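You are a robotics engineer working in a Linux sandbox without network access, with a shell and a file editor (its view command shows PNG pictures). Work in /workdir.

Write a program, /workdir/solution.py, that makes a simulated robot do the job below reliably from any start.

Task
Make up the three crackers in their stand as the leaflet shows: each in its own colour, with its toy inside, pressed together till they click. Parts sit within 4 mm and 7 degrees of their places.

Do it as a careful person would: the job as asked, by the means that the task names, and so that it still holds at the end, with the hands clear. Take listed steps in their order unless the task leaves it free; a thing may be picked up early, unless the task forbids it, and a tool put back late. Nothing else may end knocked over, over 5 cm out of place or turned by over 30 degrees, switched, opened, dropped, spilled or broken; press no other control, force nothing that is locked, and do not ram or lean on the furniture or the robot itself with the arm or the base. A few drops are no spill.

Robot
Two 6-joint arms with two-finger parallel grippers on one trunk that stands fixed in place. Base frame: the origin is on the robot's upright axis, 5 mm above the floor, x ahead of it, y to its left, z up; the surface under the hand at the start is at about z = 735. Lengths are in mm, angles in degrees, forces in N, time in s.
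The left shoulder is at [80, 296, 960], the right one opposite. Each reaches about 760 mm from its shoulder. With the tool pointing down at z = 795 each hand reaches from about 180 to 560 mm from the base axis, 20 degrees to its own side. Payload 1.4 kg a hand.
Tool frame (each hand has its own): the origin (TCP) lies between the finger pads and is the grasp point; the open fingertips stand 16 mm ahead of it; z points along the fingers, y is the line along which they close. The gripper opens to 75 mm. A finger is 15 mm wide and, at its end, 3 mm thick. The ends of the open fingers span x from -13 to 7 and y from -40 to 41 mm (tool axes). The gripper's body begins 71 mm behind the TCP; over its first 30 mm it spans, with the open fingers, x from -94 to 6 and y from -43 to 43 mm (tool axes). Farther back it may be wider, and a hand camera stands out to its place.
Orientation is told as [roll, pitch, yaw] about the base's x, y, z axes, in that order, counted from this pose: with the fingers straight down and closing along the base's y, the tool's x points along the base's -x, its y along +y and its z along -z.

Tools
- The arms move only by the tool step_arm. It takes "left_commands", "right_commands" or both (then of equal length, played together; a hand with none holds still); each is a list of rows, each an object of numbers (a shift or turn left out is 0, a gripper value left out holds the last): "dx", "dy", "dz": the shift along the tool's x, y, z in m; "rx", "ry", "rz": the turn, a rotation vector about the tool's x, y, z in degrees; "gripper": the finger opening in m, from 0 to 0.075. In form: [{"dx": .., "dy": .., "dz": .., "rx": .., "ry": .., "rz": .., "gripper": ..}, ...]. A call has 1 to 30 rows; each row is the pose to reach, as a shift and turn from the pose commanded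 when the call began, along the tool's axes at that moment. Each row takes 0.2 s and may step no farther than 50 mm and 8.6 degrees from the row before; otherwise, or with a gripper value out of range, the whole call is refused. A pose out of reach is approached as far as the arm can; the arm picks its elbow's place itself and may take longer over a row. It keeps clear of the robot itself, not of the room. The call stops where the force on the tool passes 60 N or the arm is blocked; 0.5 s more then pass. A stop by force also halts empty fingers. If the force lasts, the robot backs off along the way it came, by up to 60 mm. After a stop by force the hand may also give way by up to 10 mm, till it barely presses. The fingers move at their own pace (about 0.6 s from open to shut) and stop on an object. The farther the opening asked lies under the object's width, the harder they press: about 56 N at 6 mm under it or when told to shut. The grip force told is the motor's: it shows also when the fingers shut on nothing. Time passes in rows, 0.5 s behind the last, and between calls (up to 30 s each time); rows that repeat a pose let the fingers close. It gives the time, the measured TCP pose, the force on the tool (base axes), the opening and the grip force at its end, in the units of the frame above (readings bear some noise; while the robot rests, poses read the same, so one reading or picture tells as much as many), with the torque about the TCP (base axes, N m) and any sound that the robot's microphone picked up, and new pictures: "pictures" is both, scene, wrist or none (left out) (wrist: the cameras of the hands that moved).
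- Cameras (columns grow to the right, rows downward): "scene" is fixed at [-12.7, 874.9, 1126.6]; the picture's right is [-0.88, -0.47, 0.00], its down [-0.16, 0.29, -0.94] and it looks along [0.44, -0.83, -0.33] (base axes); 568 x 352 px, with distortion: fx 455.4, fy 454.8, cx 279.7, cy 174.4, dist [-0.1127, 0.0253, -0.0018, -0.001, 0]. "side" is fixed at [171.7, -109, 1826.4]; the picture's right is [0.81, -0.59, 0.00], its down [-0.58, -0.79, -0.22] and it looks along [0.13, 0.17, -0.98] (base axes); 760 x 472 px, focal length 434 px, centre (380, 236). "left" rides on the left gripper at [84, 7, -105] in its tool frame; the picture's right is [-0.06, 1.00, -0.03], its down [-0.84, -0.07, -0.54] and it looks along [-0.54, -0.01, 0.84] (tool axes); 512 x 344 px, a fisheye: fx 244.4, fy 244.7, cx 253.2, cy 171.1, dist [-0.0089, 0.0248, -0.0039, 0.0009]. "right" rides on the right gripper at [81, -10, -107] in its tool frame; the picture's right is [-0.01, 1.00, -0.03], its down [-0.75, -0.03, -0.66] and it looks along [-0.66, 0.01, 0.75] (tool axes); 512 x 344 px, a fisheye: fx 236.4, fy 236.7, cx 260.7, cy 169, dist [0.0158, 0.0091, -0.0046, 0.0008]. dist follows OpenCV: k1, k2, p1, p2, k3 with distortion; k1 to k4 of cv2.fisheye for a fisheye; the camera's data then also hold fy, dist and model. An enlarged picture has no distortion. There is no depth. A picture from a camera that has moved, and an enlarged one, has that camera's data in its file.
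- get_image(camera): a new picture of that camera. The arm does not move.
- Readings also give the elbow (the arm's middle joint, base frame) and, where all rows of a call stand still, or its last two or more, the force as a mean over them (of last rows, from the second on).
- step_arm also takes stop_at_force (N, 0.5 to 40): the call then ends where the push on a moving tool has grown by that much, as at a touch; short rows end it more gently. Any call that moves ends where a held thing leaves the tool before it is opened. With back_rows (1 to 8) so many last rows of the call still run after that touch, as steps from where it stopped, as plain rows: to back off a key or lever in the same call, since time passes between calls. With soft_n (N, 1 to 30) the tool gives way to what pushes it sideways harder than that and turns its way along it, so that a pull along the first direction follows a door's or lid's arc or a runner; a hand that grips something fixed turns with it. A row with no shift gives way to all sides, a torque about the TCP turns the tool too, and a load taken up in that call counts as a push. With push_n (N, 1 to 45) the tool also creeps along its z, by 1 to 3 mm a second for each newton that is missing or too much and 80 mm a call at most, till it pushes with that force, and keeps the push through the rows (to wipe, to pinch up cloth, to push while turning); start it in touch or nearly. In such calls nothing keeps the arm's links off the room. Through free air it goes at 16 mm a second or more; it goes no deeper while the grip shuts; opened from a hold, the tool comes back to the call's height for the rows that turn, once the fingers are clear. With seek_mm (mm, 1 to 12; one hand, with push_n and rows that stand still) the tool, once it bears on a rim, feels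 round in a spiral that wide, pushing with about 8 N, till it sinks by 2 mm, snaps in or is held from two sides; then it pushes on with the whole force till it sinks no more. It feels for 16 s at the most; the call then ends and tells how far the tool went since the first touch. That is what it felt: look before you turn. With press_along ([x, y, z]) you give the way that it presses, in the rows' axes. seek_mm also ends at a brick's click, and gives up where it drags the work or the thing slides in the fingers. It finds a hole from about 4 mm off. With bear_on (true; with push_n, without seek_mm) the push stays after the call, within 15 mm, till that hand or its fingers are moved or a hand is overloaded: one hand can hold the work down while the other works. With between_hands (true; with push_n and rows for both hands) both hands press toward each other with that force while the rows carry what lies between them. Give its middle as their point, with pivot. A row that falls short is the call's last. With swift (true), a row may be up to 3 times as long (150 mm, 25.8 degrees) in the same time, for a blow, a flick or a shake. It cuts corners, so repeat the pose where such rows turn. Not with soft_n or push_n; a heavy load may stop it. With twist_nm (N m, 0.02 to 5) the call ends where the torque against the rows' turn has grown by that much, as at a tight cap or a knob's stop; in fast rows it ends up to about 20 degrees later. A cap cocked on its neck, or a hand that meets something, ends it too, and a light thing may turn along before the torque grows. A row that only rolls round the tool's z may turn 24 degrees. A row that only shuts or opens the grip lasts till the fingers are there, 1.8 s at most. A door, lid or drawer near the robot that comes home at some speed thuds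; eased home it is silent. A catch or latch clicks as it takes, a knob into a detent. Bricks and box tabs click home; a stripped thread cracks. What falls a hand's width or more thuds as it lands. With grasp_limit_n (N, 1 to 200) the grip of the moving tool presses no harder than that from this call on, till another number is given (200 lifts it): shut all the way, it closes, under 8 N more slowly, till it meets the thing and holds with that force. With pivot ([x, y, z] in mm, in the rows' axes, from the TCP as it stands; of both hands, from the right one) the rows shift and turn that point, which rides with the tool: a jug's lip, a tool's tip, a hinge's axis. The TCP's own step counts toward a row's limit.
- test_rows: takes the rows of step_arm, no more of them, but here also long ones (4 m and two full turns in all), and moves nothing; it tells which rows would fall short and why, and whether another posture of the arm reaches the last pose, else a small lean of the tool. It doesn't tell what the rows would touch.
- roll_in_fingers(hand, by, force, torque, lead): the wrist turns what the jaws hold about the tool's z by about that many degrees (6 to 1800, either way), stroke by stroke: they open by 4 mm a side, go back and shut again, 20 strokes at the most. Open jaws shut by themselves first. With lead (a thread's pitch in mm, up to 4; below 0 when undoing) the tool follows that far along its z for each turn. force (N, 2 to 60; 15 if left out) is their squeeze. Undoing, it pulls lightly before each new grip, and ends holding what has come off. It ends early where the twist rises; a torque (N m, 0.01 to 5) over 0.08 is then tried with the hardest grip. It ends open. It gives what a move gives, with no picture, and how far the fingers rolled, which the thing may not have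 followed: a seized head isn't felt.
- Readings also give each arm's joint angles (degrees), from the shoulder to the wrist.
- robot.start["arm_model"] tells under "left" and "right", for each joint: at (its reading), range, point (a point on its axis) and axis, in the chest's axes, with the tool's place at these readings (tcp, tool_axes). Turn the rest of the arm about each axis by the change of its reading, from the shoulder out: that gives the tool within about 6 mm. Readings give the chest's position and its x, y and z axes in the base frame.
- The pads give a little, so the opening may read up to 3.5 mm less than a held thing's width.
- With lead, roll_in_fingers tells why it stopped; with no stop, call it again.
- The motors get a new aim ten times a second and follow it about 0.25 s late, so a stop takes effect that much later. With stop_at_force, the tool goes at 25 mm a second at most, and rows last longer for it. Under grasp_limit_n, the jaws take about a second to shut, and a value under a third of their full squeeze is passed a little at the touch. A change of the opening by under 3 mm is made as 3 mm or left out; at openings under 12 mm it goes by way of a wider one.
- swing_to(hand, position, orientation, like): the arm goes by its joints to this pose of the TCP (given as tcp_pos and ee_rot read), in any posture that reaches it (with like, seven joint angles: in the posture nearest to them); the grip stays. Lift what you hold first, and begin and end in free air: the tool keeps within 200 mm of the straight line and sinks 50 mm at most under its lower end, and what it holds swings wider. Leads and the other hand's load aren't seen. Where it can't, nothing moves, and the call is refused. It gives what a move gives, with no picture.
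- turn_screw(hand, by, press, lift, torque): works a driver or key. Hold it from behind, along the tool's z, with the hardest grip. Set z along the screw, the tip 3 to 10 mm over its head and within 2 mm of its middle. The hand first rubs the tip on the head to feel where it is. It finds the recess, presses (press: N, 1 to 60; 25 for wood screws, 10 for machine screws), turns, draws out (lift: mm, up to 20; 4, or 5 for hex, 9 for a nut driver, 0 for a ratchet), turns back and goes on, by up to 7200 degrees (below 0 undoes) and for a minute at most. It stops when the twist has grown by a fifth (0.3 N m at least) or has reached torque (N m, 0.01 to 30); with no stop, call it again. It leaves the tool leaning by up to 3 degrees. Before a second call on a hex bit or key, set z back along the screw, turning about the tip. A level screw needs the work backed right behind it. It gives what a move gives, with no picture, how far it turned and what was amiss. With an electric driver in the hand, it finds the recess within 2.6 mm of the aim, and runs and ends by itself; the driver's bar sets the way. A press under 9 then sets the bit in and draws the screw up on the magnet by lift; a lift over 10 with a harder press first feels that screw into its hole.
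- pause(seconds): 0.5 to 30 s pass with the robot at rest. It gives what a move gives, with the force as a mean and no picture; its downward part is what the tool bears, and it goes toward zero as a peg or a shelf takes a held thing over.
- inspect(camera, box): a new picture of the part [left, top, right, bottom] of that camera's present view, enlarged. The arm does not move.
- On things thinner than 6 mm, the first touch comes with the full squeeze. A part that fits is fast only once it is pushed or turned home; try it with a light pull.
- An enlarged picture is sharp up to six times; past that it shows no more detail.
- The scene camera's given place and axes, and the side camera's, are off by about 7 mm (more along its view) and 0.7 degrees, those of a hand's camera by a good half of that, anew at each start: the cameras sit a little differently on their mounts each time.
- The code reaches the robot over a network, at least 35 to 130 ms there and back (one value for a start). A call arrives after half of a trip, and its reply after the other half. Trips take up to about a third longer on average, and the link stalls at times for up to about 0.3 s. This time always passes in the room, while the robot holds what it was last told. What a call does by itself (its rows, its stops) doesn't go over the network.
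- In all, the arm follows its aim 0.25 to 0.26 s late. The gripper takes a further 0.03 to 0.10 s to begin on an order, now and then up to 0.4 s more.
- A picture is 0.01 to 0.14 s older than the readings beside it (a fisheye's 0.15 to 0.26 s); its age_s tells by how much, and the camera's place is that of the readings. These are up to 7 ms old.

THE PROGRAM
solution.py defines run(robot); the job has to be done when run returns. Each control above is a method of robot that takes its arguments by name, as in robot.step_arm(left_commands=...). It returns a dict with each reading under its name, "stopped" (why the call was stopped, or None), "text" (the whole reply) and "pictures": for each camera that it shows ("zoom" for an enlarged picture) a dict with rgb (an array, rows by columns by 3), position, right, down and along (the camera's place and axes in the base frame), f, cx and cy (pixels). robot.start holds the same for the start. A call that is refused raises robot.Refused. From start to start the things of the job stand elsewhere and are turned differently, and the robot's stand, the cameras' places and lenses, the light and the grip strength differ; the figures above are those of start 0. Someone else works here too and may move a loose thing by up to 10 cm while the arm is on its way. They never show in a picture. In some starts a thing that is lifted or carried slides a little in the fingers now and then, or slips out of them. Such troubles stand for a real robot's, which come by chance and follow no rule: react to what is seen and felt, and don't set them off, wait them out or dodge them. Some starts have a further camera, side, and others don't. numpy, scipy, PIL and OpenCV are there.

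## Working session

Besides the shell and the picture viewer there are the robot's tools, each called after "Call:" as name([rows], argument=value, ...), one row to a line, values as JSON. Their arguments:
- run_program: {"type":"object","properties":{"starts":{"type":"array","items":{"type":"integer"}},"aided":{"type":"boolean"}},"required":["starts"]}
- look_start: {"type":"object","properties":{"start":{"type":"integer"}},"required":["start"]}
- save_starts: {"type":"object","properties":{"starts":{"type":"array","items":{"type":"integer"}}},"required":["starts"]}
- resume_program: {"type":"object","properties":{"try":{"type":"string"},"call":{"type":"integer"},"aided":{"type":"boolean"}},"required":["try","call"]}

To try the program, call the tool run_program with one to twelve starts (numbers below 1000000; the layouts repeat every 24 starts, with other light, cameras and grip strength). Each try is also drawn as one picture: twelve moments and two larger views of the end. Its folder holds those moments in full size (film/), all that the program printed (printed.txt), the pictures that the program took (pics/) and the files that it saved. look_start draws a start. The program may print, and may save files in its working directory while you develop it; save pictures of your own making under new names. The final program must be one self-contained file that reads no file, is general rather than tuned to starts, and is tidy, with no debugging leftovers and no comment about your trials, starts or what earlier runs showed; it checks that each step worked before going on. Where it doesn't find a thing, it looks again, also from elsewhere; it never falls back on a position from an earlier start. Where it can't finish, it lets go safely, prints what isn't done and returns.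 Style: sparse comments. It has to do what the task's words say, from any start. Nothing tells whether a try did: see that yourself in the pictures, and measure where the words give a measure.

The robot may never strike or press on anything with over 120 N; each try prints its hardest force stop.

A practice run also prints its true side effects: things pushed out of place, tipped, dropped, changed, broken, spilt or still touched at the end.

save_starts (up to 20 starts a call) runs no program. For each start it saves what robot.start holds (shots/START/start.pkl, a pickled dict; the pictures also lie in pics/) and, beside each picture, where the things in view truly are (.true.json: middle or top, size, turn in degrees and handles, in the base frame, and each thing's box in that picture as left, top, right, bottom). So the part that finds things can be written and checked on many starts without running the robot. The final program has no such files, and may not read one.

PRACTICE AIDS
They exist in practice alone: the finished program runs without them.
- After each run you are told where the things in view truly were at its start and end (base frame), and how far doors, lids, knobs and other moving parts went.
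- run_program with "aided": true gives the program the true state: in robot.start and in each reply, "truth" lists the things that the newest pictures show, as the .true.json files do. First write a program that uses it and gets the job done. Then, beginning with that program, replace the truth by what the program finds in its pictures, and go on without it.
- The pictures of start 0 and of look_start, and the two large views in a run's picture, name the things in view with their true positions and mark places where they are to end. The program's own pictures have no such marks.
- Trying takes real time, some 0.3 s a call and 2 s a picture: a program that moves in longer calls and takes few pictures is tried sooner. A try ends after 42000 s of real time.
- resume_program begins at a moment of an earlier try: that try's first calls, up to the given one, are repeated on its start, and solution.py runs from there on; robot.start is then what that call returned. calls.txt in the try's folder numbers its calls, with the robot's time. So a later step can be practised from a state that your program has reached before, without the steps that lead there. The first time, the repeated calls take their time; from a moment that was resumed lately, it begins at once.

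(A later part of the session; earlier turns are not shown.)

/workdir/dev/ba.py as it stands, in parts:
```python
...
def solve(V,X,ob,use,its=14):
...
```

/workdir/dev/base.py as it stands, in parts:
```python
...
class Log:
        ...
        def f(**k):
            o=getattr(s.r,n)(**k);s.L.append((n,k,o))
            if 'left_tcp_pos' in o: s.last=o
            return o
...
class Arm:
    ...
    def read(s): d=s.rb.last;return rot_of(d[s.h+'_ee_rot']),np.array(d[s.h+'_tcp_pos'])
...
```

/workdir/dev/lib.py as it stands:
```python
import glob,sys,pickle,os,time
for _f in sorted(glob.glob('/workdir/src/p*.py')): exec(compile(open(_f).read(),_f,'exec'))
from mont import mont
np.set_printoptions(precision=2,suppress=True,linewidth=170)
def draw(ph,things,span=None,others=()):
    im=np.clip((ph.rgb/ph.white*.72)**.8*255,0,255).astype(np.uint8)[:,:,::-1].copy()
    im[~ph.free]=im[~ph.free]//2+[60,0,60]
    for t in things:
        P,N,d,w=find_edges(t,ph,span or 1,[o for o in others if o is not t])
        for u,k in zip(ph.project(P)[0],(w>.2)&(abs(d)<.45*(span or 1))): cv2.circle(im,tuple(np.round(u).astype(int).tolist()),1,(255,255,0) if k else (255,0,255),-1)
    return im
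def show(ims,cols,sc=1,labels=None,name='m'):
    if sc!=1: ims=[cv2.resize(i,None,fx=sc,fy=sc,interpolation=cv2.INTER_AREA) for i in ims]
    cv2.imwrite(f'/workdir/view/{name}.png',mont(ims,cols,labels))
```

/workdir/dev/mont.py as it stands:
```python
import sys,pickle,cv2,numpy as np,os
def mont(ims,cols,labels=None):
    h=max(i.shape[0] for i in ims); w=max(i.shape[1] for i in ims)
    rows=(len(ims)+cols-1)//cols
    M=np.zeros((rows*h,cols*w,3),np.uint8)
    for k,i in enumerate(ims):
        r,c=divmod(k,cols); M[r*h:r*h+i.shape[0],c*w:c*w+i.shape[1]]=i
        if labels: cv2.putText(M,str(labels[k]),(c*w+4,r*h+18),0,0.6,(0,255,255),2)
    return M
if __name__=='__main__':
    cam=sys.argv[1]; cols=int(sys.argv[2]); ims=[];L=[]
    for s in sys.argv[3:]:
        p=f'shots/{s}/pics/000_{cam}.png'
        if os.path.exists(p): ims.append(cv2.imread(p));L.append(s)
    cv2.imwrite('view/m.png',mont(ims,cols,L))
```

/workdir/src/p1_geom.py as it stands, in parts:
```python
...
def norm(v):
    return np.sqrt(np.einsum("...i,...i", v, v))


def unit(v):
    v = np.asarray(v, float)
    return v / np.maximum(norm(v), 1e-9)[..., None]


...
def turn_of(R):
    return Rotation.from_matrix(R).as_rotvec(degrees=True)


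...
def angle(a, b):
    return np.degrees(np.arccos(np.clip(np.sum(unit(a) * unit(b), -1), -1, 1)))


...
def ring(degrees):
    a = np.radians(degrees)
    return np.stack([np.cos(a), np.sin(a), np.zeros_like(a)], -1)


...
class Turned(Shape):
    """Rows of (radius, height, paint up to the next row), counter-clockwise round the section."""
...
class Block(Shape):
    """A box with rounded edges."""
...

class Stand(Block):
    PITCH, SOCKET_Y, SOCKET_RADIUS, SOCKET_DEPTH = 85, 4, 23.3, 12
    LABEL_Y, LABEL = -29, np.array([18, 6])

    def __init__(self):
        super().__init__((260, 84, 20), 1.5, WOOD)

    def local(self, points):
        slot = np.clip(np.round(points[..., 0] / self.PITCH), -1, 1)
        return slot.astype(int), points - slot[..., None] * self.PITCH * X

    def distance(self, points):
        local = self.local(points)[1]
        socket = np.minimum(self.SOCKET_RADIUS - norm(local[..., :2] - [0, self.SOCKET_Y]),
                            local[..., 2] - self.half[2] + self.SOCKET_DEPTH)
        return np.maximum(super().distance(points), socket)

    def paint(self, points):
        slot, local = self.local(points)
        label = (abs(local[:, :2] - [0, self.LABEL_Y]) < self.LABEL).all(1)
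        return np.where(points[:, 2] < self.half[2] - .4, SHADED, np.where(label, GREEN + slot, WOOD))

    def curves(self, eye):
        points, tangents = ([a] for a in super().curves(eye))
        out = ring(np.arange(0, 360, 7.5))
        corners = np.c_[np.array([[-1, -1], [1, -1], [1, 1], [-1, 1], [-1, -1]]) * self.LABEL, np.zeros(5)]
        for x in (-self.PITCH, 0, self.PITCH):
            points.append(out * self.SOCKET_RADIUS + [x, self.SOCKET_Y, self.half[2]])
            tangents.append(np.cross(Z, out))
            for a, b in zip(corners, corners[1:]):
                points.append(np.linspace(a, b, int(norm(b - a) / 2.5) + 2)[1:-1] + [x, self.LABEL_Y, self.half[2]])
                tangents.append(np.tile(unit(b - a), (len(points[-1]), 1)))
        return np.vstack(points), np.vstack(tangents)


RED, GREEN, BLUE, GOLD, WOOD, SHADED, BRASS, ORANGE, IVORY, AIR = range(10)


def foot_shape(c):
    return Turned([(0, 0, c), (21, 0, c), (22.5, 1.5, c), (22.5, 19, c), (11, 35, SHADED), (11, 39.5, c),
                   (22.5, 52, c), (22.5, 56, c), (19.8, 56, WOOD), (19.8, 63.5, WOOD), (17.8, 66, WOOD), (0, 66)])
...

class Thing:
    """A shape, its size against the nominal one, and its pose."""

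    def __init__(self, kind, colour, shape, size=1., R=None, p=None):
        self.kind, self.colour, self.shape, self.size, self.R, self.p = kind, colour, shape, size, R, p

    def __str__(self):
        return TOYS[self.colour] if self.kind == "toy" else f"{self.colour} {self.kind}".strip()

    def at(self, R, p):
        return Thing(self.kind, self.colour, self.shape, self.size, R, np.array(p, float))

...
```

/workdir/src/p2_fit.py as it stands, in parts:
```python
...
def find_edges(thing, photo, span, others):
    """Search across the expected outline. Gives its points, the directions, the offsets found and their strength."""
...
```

View /workdir/view/m.png

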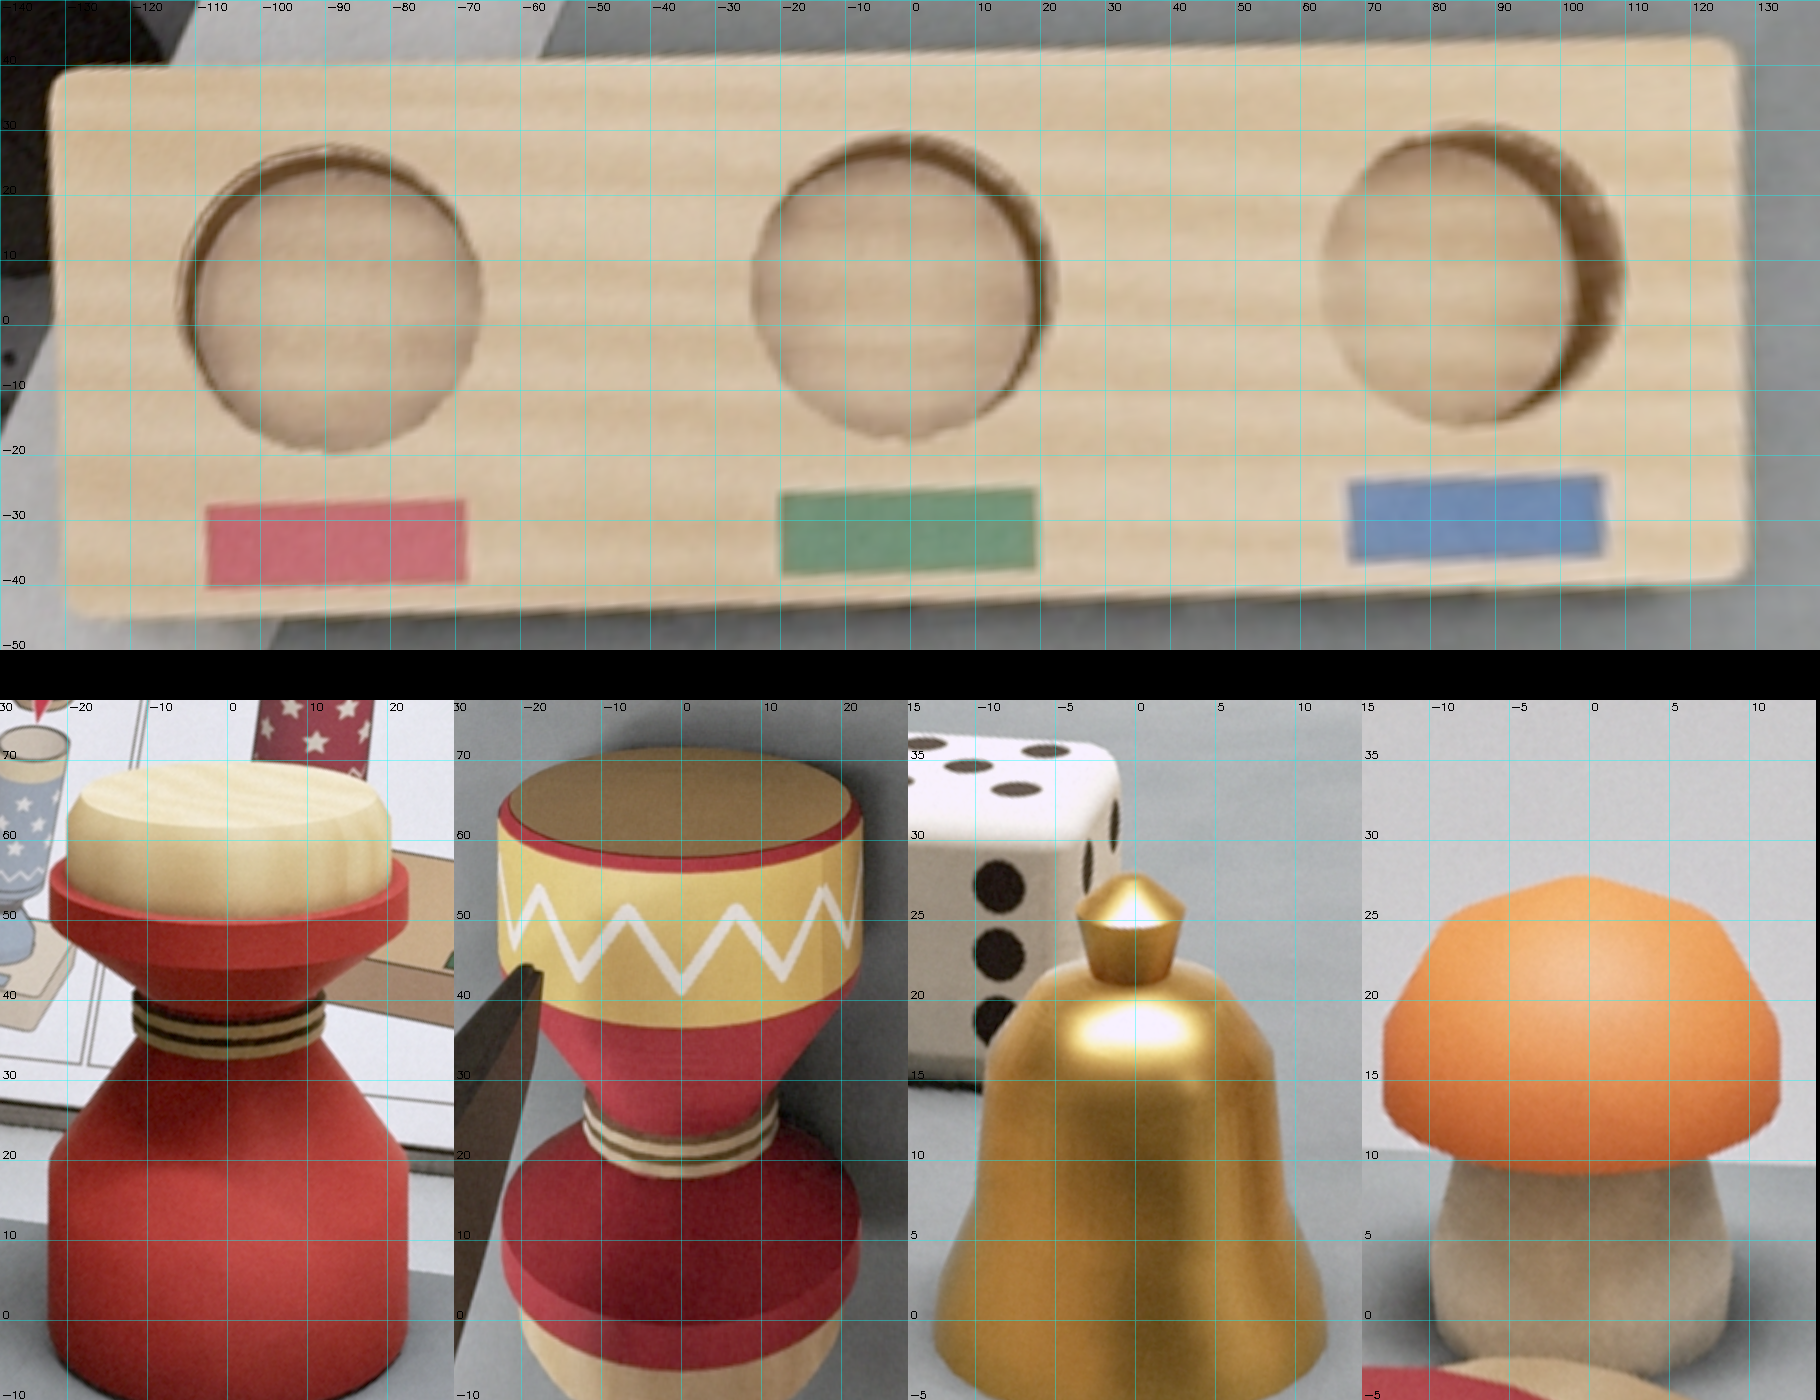

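```bash
cd /workdir/src; python3 - <<'E'
s=open('p1_geom.py').read()
a=s.index('class Stand');b=s.index('class Thing')
s=s[:a]+'''class Stand(Block):
    PITCH, SOCKET_Y, SOCKET_RADIUS, SOCKET_DEPTH = 88, 6, 23.7, 12
    LABEL_Y, LABEL = -32, np.array([20, 6.5])

    def __init__(self):
        super().__init__((260, 84, 20), 0, WOOD)

    def local(self, points):
        slot = np.clip(np.round(points[..., 0] / self.PITCH), -1, 1)
        return slot.astype(int), points - slot[..., None] * self.PITCH * X

    def distance(self, points):
        local = self.local(points)[1]
        socket = np.minimum(self.SOCKET_RADIUS - norm(local[..., :2] - [0, self.SOCKET_Y]),
                            local[..., 2] - self.half[2] + self.SOCKET_DEPTH)
        return np.maximum(super().distance(points), socket)

    def paint(self, points):
        slot, local = self.local(points)
        label = (abs(local[:, :2] - [0, self.LABEL_Y]) < self.LABEL).all(1)
        return np.where(points[:, 2] < self.half[2] - .4, SHADED, np.where(label, GREEN + slot, WOOD))

    def curves(self, eye):
        slots, out = np.array([-1, 0, 1]) * self.PITCH, ring(np.arange(0, 360, 7.5))
        points = [out * self.SOCKET_RADIUS + [x, self.SOCKET_Y, 0] for x in slots]
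        tangents = [np.cross(Z, out)] * 3
        for middle, half, trim in [(0 * X, self.half[:2], 2)] + [([x, self.LABEL_Y, 0], self.LABEL, 1) for x in slots]:
            corners = np.c_[np.array([[-1, -1], [1, -1], [1, 1], [-1, 1], [-1, -1]]) * half, np.zeros(5)] + middle
            for a, b in zip(corners, corners[1:]):
                points.append(np.linspace(a, b, int(norm(b - a) / 2 / trim))[trim:-trim])
                tangents.append(np.tile(unit(b - a), (len(points[-1]), 1)))
        return np.vstack(points) + Z * self.half, np.vstack(tangents)


RED, GREEN, BLUE, GOLD, WOOD, SHADED, BRASS, ORANGE, IVORY, AIR = range(10)


def foot_shape(c):
    return Turned([(0, 0, c), (21, 0, c), (22.5, 1.5, c), (22.5, 20, c), (11.8, 37, SHADED), (11.8, 41, c),
                   (22.5, 51, c), (22.5, 56, c), (20, 56, WOOD), (20, 63, WOOD), (18.5, 66, WOOD), (0, 66)])


def crown_shape(c):
    return Turned([(0, 0, WOOD), (18.5, 0, WOOD), (20, 3, WOOD), (20, 10, c), (22.5, 10, c), (22.5, 15, c),
                   (11.8, 25, SHADED), (11.8, 29, c), (22.5, 46, GOLD), (22.5, 64.5, c), (21, 66, GOLD), (0, 66)])


def tube_shape(c):
    return Turned([(20.3, 0, SHADED), (22.5, 0, c), (22.5, 71, GOLD), (22.5, 85, SHADED), (20.3, 85, SHADED), (20.3, 0)])


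def toy_shape(name):
    if name == "die":
        return Block((21, 21, 21), 2, IVORY)
    if name == "bell":
        return Turned([(0, 0, BRASS), (12.3, 0, BRASS), (12, 2, BRASS), (9.8, 7, BRASS), (8.8, 16, BRASS),
                       (5.8, 21, BRASS), (2.3, 22, BRASS), (3.4, 25.5, BRASS), (0, 28)])
    return Turned([(0, 0, IVORY), (9, 0, IVORY), (9.3, 4, IVORY), (7.3, 13.5, ORANGE), (12.5, 13.7, ORANGE),
                   (12.3, 17.5, ORANGE), (8.7, 24.5, ORANGE), (0, 27.3)])


'''+s[b:]
open('p1_geom.py','w').write(s)
E
cd ../dev; cat > prof.py <<'E'
from lib import *
def refine(obs,its=5,tie=(1,1,1,.3,.3,.3,1e-3),quiet=False):
    # obs: list of (thing, photo); all of one kind
    pr=obs[0][0].shape.profile+[0,obs[0][0].shape.height/2];p0=pr.copy();n=len(pr);closed=(pr[0]==pr[-1]).all()
    for it in range(its):
        H=np.eye(2*n)*1.;g=(p0-pr).ravel()*1.;sup=[];sh={};dd=[]
        for t,p in obs:
            k=tuple(t.shape.paints)
            if k not in sh: sh[k]=Turned([(*a,c) for a,c in zip(pr,list(k)+[0])])
            u=t.at(t.R,t.p);u.shape=S=sh[k];u,s=fit(u,[p],spans=(3,2,1.2,1),loose=tie);sup.append(s);dd.append(np.r_[(u.p-t.p)@unit(t.p-p.p),angle(u.axis,t.axis)])
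            P,N,d,w=find_edges(u,p,1.2,());L=u.local(P);Nl=N@u.R;rz=np.c_[norm(L[:,:2]),L[:,2]]
            st=np.diff(S.profile,axis=0);off=rz[:,None]-S.profile[:-1];f=np.clip((off*st).sum(2)/norm(st)**2,0,1);j=norm(off-f[...,None]*st).argmin(1);i=np.arange(len(j));f=f[i,j]
            n2=np.c_[(unit(L[:,:2])*Nl[:,:2]).sum(1),Nl[:,2]]*u.size;Js=np.zeros((len(j),n,2));Js[i,j]=n2*(1-f)[:,None];Js[i,j+1]=n2*f[:,None];Js=Js.reshape(len(j),-1)
            Jp=np.c_[N,np.radians(np.cross(P-u.p,N))];sc=max(.12,.5*.6**it);W=w/(1+(d/sc)**2)/.6**2
            J=np.c_[Js,Jp];M=J.T@(J*W[:,None]);b=J.T@(W*d);I=1/np.square(tie[:6]);M[-6:,-6:]+=np.diag(I);b[-6:]-=I*np.r_[u.p-t.p,turn_of(u.R@t.R.T)]
            K=M[:-6,-6:]@np.linalg.inv(M[-6:,-6:]);H+=M[:-6,:-6]-K@M[-6:,:-6];g+=b[:-6]-K@b[-6:]
        for k in range(n):
            if p0[k,0]==0:H[2*k,2*k]+=1e9
        for a,b in itertools.combinations(range(n),2):
            if p0[a,1]==p0[b,1]: e=np.zeros(2*n);e[2*a+1]=1;e[2*b+1]=-1;H+=1e7*np.outer(e,e)
        pr=pr+np.linalg.solve(H,g).reshape(n,2);pr[:,1]-=pr[0,1];pr=pr.round(3)
        if closed:pr[-1]=pr[0]
    print(' '.join(f'({a:.2f},{b:.2f})' for a,b in pr))
    if not quiet:print('  support',np.array(sup),'depth',np.array(dd)[:,0],'ang',np.array(dd)[:,1])
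    else: print('  n',len(sup),'support',np.median(sup),'depth',np.median(dd,0),np.std(dd,0))
if __name__=='__main__':
    from meas import *
    obs={}
    for n,sh,ps in sets:
        t,s=max((fit(t,ps,spans=(14,10,6,4,3,2),loose=(20,)*6+(3,),noise=.4) for t in th(n,sh)),key=lambda a:a[1]);print(n,t.p-T[n]['centre'],t.axis*57.3,round(t.size,3),round(s,2))
        if 'stand' in n:size=t.size
        t.size=size
        if 'stand' in n or 'die' in n:
            for p in ps:u,s=fit(t,[p],spans=(3,2,1.5,1,1));print('    ',u.p-t.p,round(angle(u.axis,t.axis),1),round(s,2))
        else: obs.setdefault(n.split()[-1],[]).extend((t if T[n]['tilt'] else t.at(np.eye(3),t.p),p) for p in ps)
    for k in obs:print(k);refine(obs[k])
E
python3 prof.py
```

```text
cracker stand [-1.96  5.18 -5.28] [ 0.29  0.12 57.3 ] 1.057 0.86
     [-1.27  0.68  0.51] 0.4 0.85
     [-1.16  0.44  0.06] 0.5 0.64
     [ 0.69 -0.17  0.26] 0.1 0.91
     [0.12 0.05 0.44] 0.2 0.75
     [-0.61  0.77  1.03] 0.3 0.84
     [0.41 0.32 1.03] 0.6 0.81
     [ 0.5  -0.17 -0.21] 0.3 0.7
     [-0.45  0.38  0.38] 0.4 0.85
red cracker foot [-3.41  7.84 -6.36] [ 0.78  0.04 57.29] 1.062 0.98
green cracker foot [-3.8   4.23 -5.07] [ 0.99 -0.4  57.29] 1.062 0.87
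green cracker tube [-5.14  7.65 -5.98] [ 54.19 -18.62  -0.73] 1.052 0.75
blue cracker tube [-4.65  6.28 -4.13] [-56.73   8.04   0.48] 1.051 0.93
red cracker crown [ 0.57  3.29 -3.01] [-53.13  21.47  -0.07] 1.053 0.91
little brass bell [-0.58  2.77 -3.02] [-1.19  0.77 57.28] 1.059 0.74
wooden die [ 0.14  3.84 -4.84] [ 0.48 -0.28 57.3 ] 1.036 0.93
     [ 0.77 -0.19 -2.21] 1.4 1.0
     [ 4.3  -0.14 -2.84] 9.3 1.0
     [ 2.91  5.05 -3.  ] 0.3 0.77
toy toadstool [ 3.13  5.74 -6.27] [ 1.72 -0.25 57.27] 1.054 0.95
foot
(0.00,0.00) (21.11,-0.00) (22.49,0.81) (22.52,19.72) (11.93,37.00) (11.26,41.53) (22.42,51.22) (22.46,56.28) (20.30,56.28) (20.37,62.97) (18.87,66.01) (-0.00,66.01)
  support [0.89 0.98 0.87 0.94 0.95 0.91] depth [ 0.25  0.13  0.   -0.4  -0.03 -0.07] ang [0.11 0.17 0.34 0.33 0.25 0.3 ]
tube
(20.30,0.00) (22.51,0.00) (22.60,70.42) (22.50,84.51) (20.55,84.51) (20.30,0.00)
  support [0.81 0.87 0.8  0.86 0.85 0.88] depth [ 0.01  0.33  0.39 -0.64  0.72 -0.62] ang [0.13 0.18 0.14 0.1  0.06 0.08]
crown
(0.00,0.00) (18.44,0.00) (20.19,2.90) (20.02,9.75) (22.16,9.75) (22.25,14.84) (12.10,24.77) (11.09,29.13) (22.56,47.34) (22.50,64.17) (21.16,65.62) (0.00,65.62)
  support [0.9  0.92 0.87] depth [-0.39 -0.05  0.32] ang [0.11 0.11 0.19]
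bell
(-0.00,0.00) (12.34,0.00) (11.49,1.68) (9.72,6.71) (9.01,15.67) (6.35,20.25) (2.36,21.84) (3.49,25.77) (0.00,28.21)
  support [0.74 0.52 0.83] depth [-0.06 -0.04  0.01] ang [0.01 0.01 0.01]
toadstool
(-0.00,0.00) (9.06,0.00) (9.53,3.59) (7.13,13.40) (12.46,14.02) (12.51,17.73) (9.07,23.86) (0.00,27.71)
  support [0.98 0.99 0.89] depth [-0.07 -0.1   0.08] ang [0.01 0.01 0.02]
```

```bash
cd /workdir && ls . src dev runs && cat src/p1_geom.py
```

```text
.:
dev
pics
runs
shots
solution.py
src
start0
view

dev:
ba.py
base.py
cal4.pkl
e1.py
e2.py
e3.py
fitk.py
kin.py
leafref.png
lib.py
m.py
meas.py
meas2.py
mont.py
prof.py
sfm.py
sfm_004_start4_right.pkl
surv.py
tr.py

runs:
003_start4
004_start4
005_start4
006_start0
006_start1
006_start10
006_start11
006_start2
006_start3
006_start36
006_start5
006_start6
006_start7
006_start8
006_start9

src:
p1_geom.py
p2_fit.py
"""Make up three crackers in their stand: feet, toys, tubes, crowns. Millimetres, degrees, newtons."""
import itertools

import cv2
import numpy as np
from scipy import ndimage, sparse
from scipy.optimize import least_squares
from scipy.sparse.csgraph import connected_components
from scipy.sparse.linalg import spsolve
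from scipy.spatial.transform import Rotation

X, Y, Z = np.eye(3)
COLOURS = ("red", "green", "blue")
TOYS = {"red": "die", "green": "bell", "blue": "toadstool"}


# ---------------------------------------------------------------- geometry

def norm(v):
    return np.sqrt(np.einsum("...i,...i", v, v))


def unit(v):
    v = np.asarray(v, float)
    return v / np.maximum(norm(v), 1e-9)[..., None]


def turn(vector):
    vector = np.array(vector, float)
    return Rotation.from_rotvec(vector.reshape(-1, 3), degrees=True).as_matrix().reshape(vector.shape + (3,))


def spin(axis, angle):
    return turn(np.asarray(angle, float)[..., None] * axis)


def turn_of(R):
    return Rotation.from_matrix(R).as_rotvec(degrees=True)


def apply(R, v):
    return np.einsum("...ij,...j->...i", R, v)


def inverse(R):
    return np.swapaxes(R, -1, -2)


def angle(a, b):
    return np.degrees(np.arccos(np.clip(np.sum(unit(a) * unit(b), -1), -1, 1)))


def align(a, b):
    """The shortest turn that takes direction a to b."""
    axis = np.cross(a, b)
    return spin(unit(axis if norm(axis) > 1e-9 else np.cross(a, [.6, .8, 0])), angle(a, b))


def ring(degrees):
    a = np.radians(degrees)
    return np.stack([np.cos(a), np.sin(a), np.zeros_like(a)], -1)


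def heading(v):
    return np.degrees(np.arctan2(v[..., 1], v[..., 0]))


def lattice(*axes):
    return np.stack(np.meshgrid(*axes, indexing="ij"), -1).reshape(-1, len(axes)).astype(float)


# ---------------------------------------------------------------- arm kinematics

SIDE = {"left": -1, "right": 1}
DOWN = np.diag([-1., 1, -1])
TOOL = np.array([44, 0, 166.3])
LOWEST = np.array([-148, -88, 2, -88, -88, -118.])
HIGHEST = np.array([148, 118, 175, 88, 88, 118.])


def shoulder(hand):
    return np.array([60, -300 * SIDE[hand], 960.])


def chain(hand, q):
    """Tool axes, tool point, and a point on and the axis of each joint."""
    q = np.asarray(q, float)
    swing = spin(Z, q[..., 0])
    pitch = np.cumsum(q[..., 1:4] - [0, 90, 90], -1)
    upper, fore, palm = (swing @ spin(Y, pitch[..., i]) for i in range(3))
    root = shoulder(hand) + swing @ [20, 0, 0]
    elbow = root + upper @ [0, 0, 264]
    wrist = elbow + fore @ [245, 0, 60]
    knuckle = wrist + palm @ [0, 0, -74]
    bent = palm @ DOWN @ spin(X, q[..., 4])
    R = bent @ spin(Z, q[..., 5])
    across = swing[..., 1]
    return (R, knuckle + R @ TOOL,
            np.stack([root * 0 + shoulder(hand), root, elbow, wrist, knuckle, knuckle], -2),
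            np.stack([swing[..., 2], across, across, across, bent[..., 0], R[..., 2]], -2))


def joints_for(hand, R, p):
    """Joint angles for tool poses; NaN where the arm is too short."""
    v = p - R @ TOOL - shoulder(hand)
    M = inverse(spin(Z, heading(v))) @ R
    pitch = np.arctan2(M[..., 0, 2], M[..., 2, 2]) % (2 * np.pi)
    out = norm(v[..., :2]) - 20 - 74 * np.sin(pitch)
    up = v[..., 2] - 74 * np.cos(pitch)
    fore = np.hypot(245, 60)
    cosine = (out ** 2 + up ** 2 - 264 ** 2 - fore ** 2) / (2 * 264 * fore)
    bend = np.arccos(np.where(abs(cosine) < 1, cosine, np.nan))
    lift = np.arctan2(out, up) - np.arctan2(fore * np.sin(bend), 264 + fore * cosine)
    elbow = bend + np.arctan2(60, 245)
    return np.degrees(np.stack([np.radians(heading(v)), lift, elbow, pitch - lift - elbow,
                                -np.arcsin(np.clip(M[..., 1, 2], -1, 1)),
                                np.arctan2(M[..., 1, 0], M[..., 1, 1])], -1))


# ---------------------------------------------------------------- shapes, at nominal size

class Shape:
    """A solid about its middle, z up as assembled: distance(), paint() and the curves() that can show as edges."""
    DEPTHS = np.r_[-88:-4:1.5, -4:4:.33, 4:60:2].astype(np.float32)

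    def outline(self, eye):
        """Visible edge points, the direction across each edge, and the paint behind and ahead of it."""
        points, tangents = self.curves(eye)
        rays = unit(points - eye)
        before = points[:, None] + rays[:, None] * self.DEPTHS[self.DEPTHS < -.5, None]
        seen = self.distance(before).min(1) > -.12
        points, rays, across = points[seen], rays[seen], unit(np.cross(rays, tangents))[seen]
        paints = []
        for step in (-.5, .5):
            path = (points + step * across)[:, None] + rays[:, None] * self.DEPTHS[:, None]
            inside = self.distance(path) < 0
            paints.append(np.where(inside.any(1), self.paint(path[np.arange(len(path)), inside.argmax(1)]), AIR))
        keep = paints[0] != paints[1]
        return points[keep], across[keep], paints[0][keep], paints[1][keep]


class Turned(Shape):
    """Rows of (radius, height, paint up to the next row), counter-clockwise round the section."""
    CELL = .2

    def __init__(self, rows):
        self.profile = np.array([row[:2] for row in rows], float)
        self.paints = np.array([row[2] for row in rows[:-1]])
        self.radius, self.height = self.profile.max(0)
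        self.profile[:, 1] -= self.height / 2
        self.reach = np.hypot(self.radius, self.height / 2)
        self.corner = np.array([0, -self.height / 2 - 6])
        axes = np.arange(0, self.radius + 6, self.CELL), np.arange(self.corner[1], -self.corner[1], self.CELL)
        cells, size = lattice(*axes), [len(a) for a in axes]
        start, step = self.profile[:-1], np.diff(self.profile, axis=0)
        offset = cells[:, None] - start
        gaps = norm(offset - np.clip((offset * step).sum(2) / norm(step) ** 2, 0, 1)[..., None] * step)
        share = (offset[..., 1] + 1e-6) / np.where(step[:, 1], step[:, 1], 1e-12)
        inside = ((share >= 0) & (share < 1) & (offset[..., 0] < share * step[:, 0])).sum(1) % 2
        self.field = (gaps.min(1) * (1 - 2 * inside)).reshape(size).astype(np.float32)
        self.nearest = self.paints[gaps.argmin(1)].reshape(size)
        self.normals = unit(step[:, ::-1] * [1, -1])

    def cells(self, points):
        wanted = np.stack([norm(points[..., :2]), points[..., 2] - self.corner[1]], -1) / self.CELL
        cells = np.clip(wanted, 0, np.array(self.field.shape) - 1)
        return np.moveaxis(cells, -1, 0), norm(wanted - cells) * self.CELL

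    def distance(self, points):
        cells, beyond = self.cells(points)
        return ndimage.map_coordinates(self.field, cells, order=1) + beyond

    def paint(self, points):
        return self.nearest[tuple(np.round(self.cells(points)[0]).astype(int))]

    def curves(self, eye):
        points, tangents = [], []
        for r, z in self.profile:
            out = ring(np.linspace(0, 360, int(r * 60 / self.radius), endpoint=False))
            points.append(out * r + Z * z)
            tangents.append(np.cross(Z, out))
        for a, b, (nr, nz) in zip(self.profile, self.profile[1:], self.normals):
            cosine = (nr * a[0] + nz * (a[1] - eye[2])) / (nr * norm(eye[:2]) + 1e-9)
            count = int(norm(b - a) * 12 / self.radius) + 1
            section = a + (b - a) * (np.arange(count)[:, None] + .5) / count
            for sign in (-1, 1) if abs(cosine) < 1 else ():
                basis = np.array([ring(heading(eye) + sign * np.degrees(np.arccos(cosine))), Z])
                points.append(section @ basis)
                tangents.append(np.tile(unit((b - a) @ basis), (count, 1)))
        return np.vstack(points), np.vstack(tangents)

    def skin(self, count):
        """Evenly spread surface points, their normals and paints, and the area that each stands for."""
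        share = (np.arange(20)[:, None] + .5) / 20
        section = (self.profile[:-1, None] * (1 - share) + self.profile[1:, None] * share).reshape(-1, 2)
        area = np.cumsum(2 * np.pi * section[:, 0] * np.repeat(norm(np.diff(self.profile, axis=0)), 20) / 20)
        pick = np.searchsorted(area, (np.arange(count) + .5) / count * area[-1])
        out, normals = ring(np.arange(count) * 137.508), self.normals[pick // 20]
        return (out * section[pick, :1] + Z * section[pick, 1:], out * normals[:, :1] + Z * normals[:, 1:],
                self.paints[pick // 20], area[-1] / count)


def box_distance(points, half):
    d = abs(points) - half
    return norm(np.maximum(d, 0)) + np.minimum(d.max(-1), 0)


class Block(Shape):
    """A box with rounded edges."""

    def __init__(self, size, rounding, colour):
        self.half, self.rounding, self.colour = np.array(size) / 2, rounding, colour
        self.radius, self.height, self.reach = self.half[1], size[2], norm(self.half)

    def distance(self, points):
        return box_distance(points, self.half - self.rounding) - self.rounding

    def paint(self, points):
        return np.full(len(points), self.colour)

    def curves(self, eye):
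        core, points, tangents = self.half - self.rounding, [], []
        for k, signs in itertools.product(range(3), lattice([0], [-1, 1], [-1, 1])):
            axis, signs = np.eye(3)[k], np.roll(signs, k)
            count = int(8 + core[k] / 4)
            to_eye = (eye - core * signs) * (1 - axis)
            for side in (-1, 1):
                normal = unit(side * np.cross(axis, to_eye) + self.rounding * unit(to_eye))
                if (normal * signs >= 0).all():
                    points.append(core * signs + normal * self.rounding + np.linspace(-core * axis, core * axis, count))
                    tangents.append(np.tile(axis, (count, 1)))
        return np.vstack(points), np.vstack(tangents)

    def skin(self, count):
        areas = 4 * self.half.prod() / self.half
        points, normals = [], []
        for k, sign in itertools.product(range(3), (-1, 1)):
            n = int(count * areas[k] / areas.sum() / 2) + 1
            i = np.arange(n) + .5
            points.append(np.roll(np.c_[np.full(n, sign), i / n * 1.9 - .95, i * .618 % 1 * 1.9 - .95], k, 1) * self.half)
            normals.append(np.tile(np.eye(3)[k] * sign, (n, 1)))
        points = np.vstack(points)
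        return points, np.vstack(normals), self.paint(points), 2 * areas.sum() / len(points)


class Stand(Block):
    PITCH, SOCKET_Y, SOCKET_RADIUS, SOCKET_DEPTH = 88, 6, 23.7, 12
    LABEL_Y, LABEL = -32, np.array([20, 6.5])

    def __init__(self):
        super().__init__((260, 84, 20), 0, WOOD)

    def local(self, points):
        slot = np.clip(np.round(points[..., 0] / self.PITCH), -1, 1)
        return slot.astype(int), points - slot[..., None] * self.PITCH * X

    def distance(self, points):
        local = self.local(points)[1]
        socket = np.minimum(self.SOCKET_RADIUS - norm(local[..., :2] - [0, self.SOCKET_Y]),
                            local[..., 2] - self.half[2] + self.SOCKET_DEPTH)
        return np.maximum(super().distance(points), socket)

    def paint(self, points):
        slot, local = self.local(points)
        label = (abs(local[:, :2] - [0, self.LABEL_Y]) < self.LABEL).all(1)
        return np.where(points[:, 2] < self.half[2] - .4, SHADED, np.where(label, GREEN + slot, WOOD))

    def curves(self, eye):
        slots, out = np.array([-1, 0, 1]) * self.PITCH, ring(np.arange(0, 360, 7.5))
        points = [out * self.SOCKET_RADIUS + [x, self.SOCKET_Y, 0] for x in slots]
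        tangents = [np.cross(Z, out)] * 3
        for middle, half, trim in [(0 * X, self.half[:2], 2)] + [([x, self.LABEL_Y, 0], self.LABEL, 1) for x in slots]:
            corners = np.c_[np.array([[-1, -1], [1, -1], [1, 1], [-1, 1], [-1, -1]]) * half, np.zeros(5)] + middle
            for a, b in zip(corners, corners[1:]):
                points.append(np.linspace(a, b, int(norm(b - a) / 2 / trim))[trim:-trim])
                tangents.append(np.tile(unit(b - a), (len(points[-1]), 1)))
        return np.vstack(points) + Z * self.half, np.vstack(tangents)


RED, GREEN, BLUE, GOLD, WOOD, SHADED, BRASS, ORANGE, IVORY, AIR = range(10)


def foot_shape(c):
    return Turned([(0, 0, c), (21, 0, c), (22.5, 1.5, c), (22.5, 20, c), (11.8, 37, SHADED), (11.8, 41, c),
                   (22.5, 51, c), (22.5, 56, c), (20, 56, WOOD), (20, 63, WOOD), (18.5, 66, WOOD), (0, 66)])


def crown_shape(c):
    return Turned([(0, 0, WOOD), (18.5, 0, WOOD), (20, 3, WOOD), (20, 10, c), (22.5, 10, c), (22.5, 15, c),
                   (11.8, 25, SHADED), (11.8, 29, c), (22.5, 46, GOLD), (22.5, 64.5, c), (21, 66, GOLD), (0, 66)])


def tube_shape(c):
    return Turned([(20.3, 0, SHADED), (22.5, 0, c), (22.5, 71, GOLD), (22.5, 85, SHADED), (20.3, 85, SHADED), (20.3, 0)])


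def toy_shape(name):
    if name == "die":
        return Block((21, 21, 21), 2, IVORY)
    if name == "bell":
        return Turned([(0, 0, BRASS), (12.3, 0, BRASS), (12, 2, BRASS), (9.8, 7, BRASS), (8.8, 16, BRASS),
                       (5.8, 21, BRASS), (2.3, 22, BRASS), (3.4, 25.5, BRASS), (0, 28)])
    return Turned([(0, 0, IVORY), (9, 0, IVORY), (9.3, 4, IVORY), (7.3, 13.5, ORANGE), (12.5, 13.7, ORANGE),
                   (12.3, 17.5, ORANGE), (8.7, 24.5, ORANGE), (0, 27.3)])


class Thing:
    """A shape, its size against the nominal one, and its pose."""

    def __init__(self, kind, colour, shape, size=1., R=None, p=None):
        self.kind, self.colour, self.shape, self.size, self.R, self.p = kind, colour, shape, size, R, p

    def __str__(self):
        return TOYS[self.colour] if self.kind == "toy" else f"{self.colour} {self.kind}".strip()

    def at(self, R, p):
        return Thing(self.kind, self.colour, self.shape, self.size, R, np.array(p, float))

    @property
    def axis(self):
        return self.R[:, 2]

    @property
    def radius(self):
        return self.shape.radius * self.size

    @property
    def height(self):
        return self.shape.height * self.size

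    @property
    def reach(self):
        return self.shape.reach * self.size

    def world(self, points):
        return self.p + np.asarray(points) @ self.R.T * self.size

    def local(self, points):
        return (points - self.p) @ self.R / self.size

    def distance(self, points):
        return self.shape.distance(self.local(points)) * self.size
```

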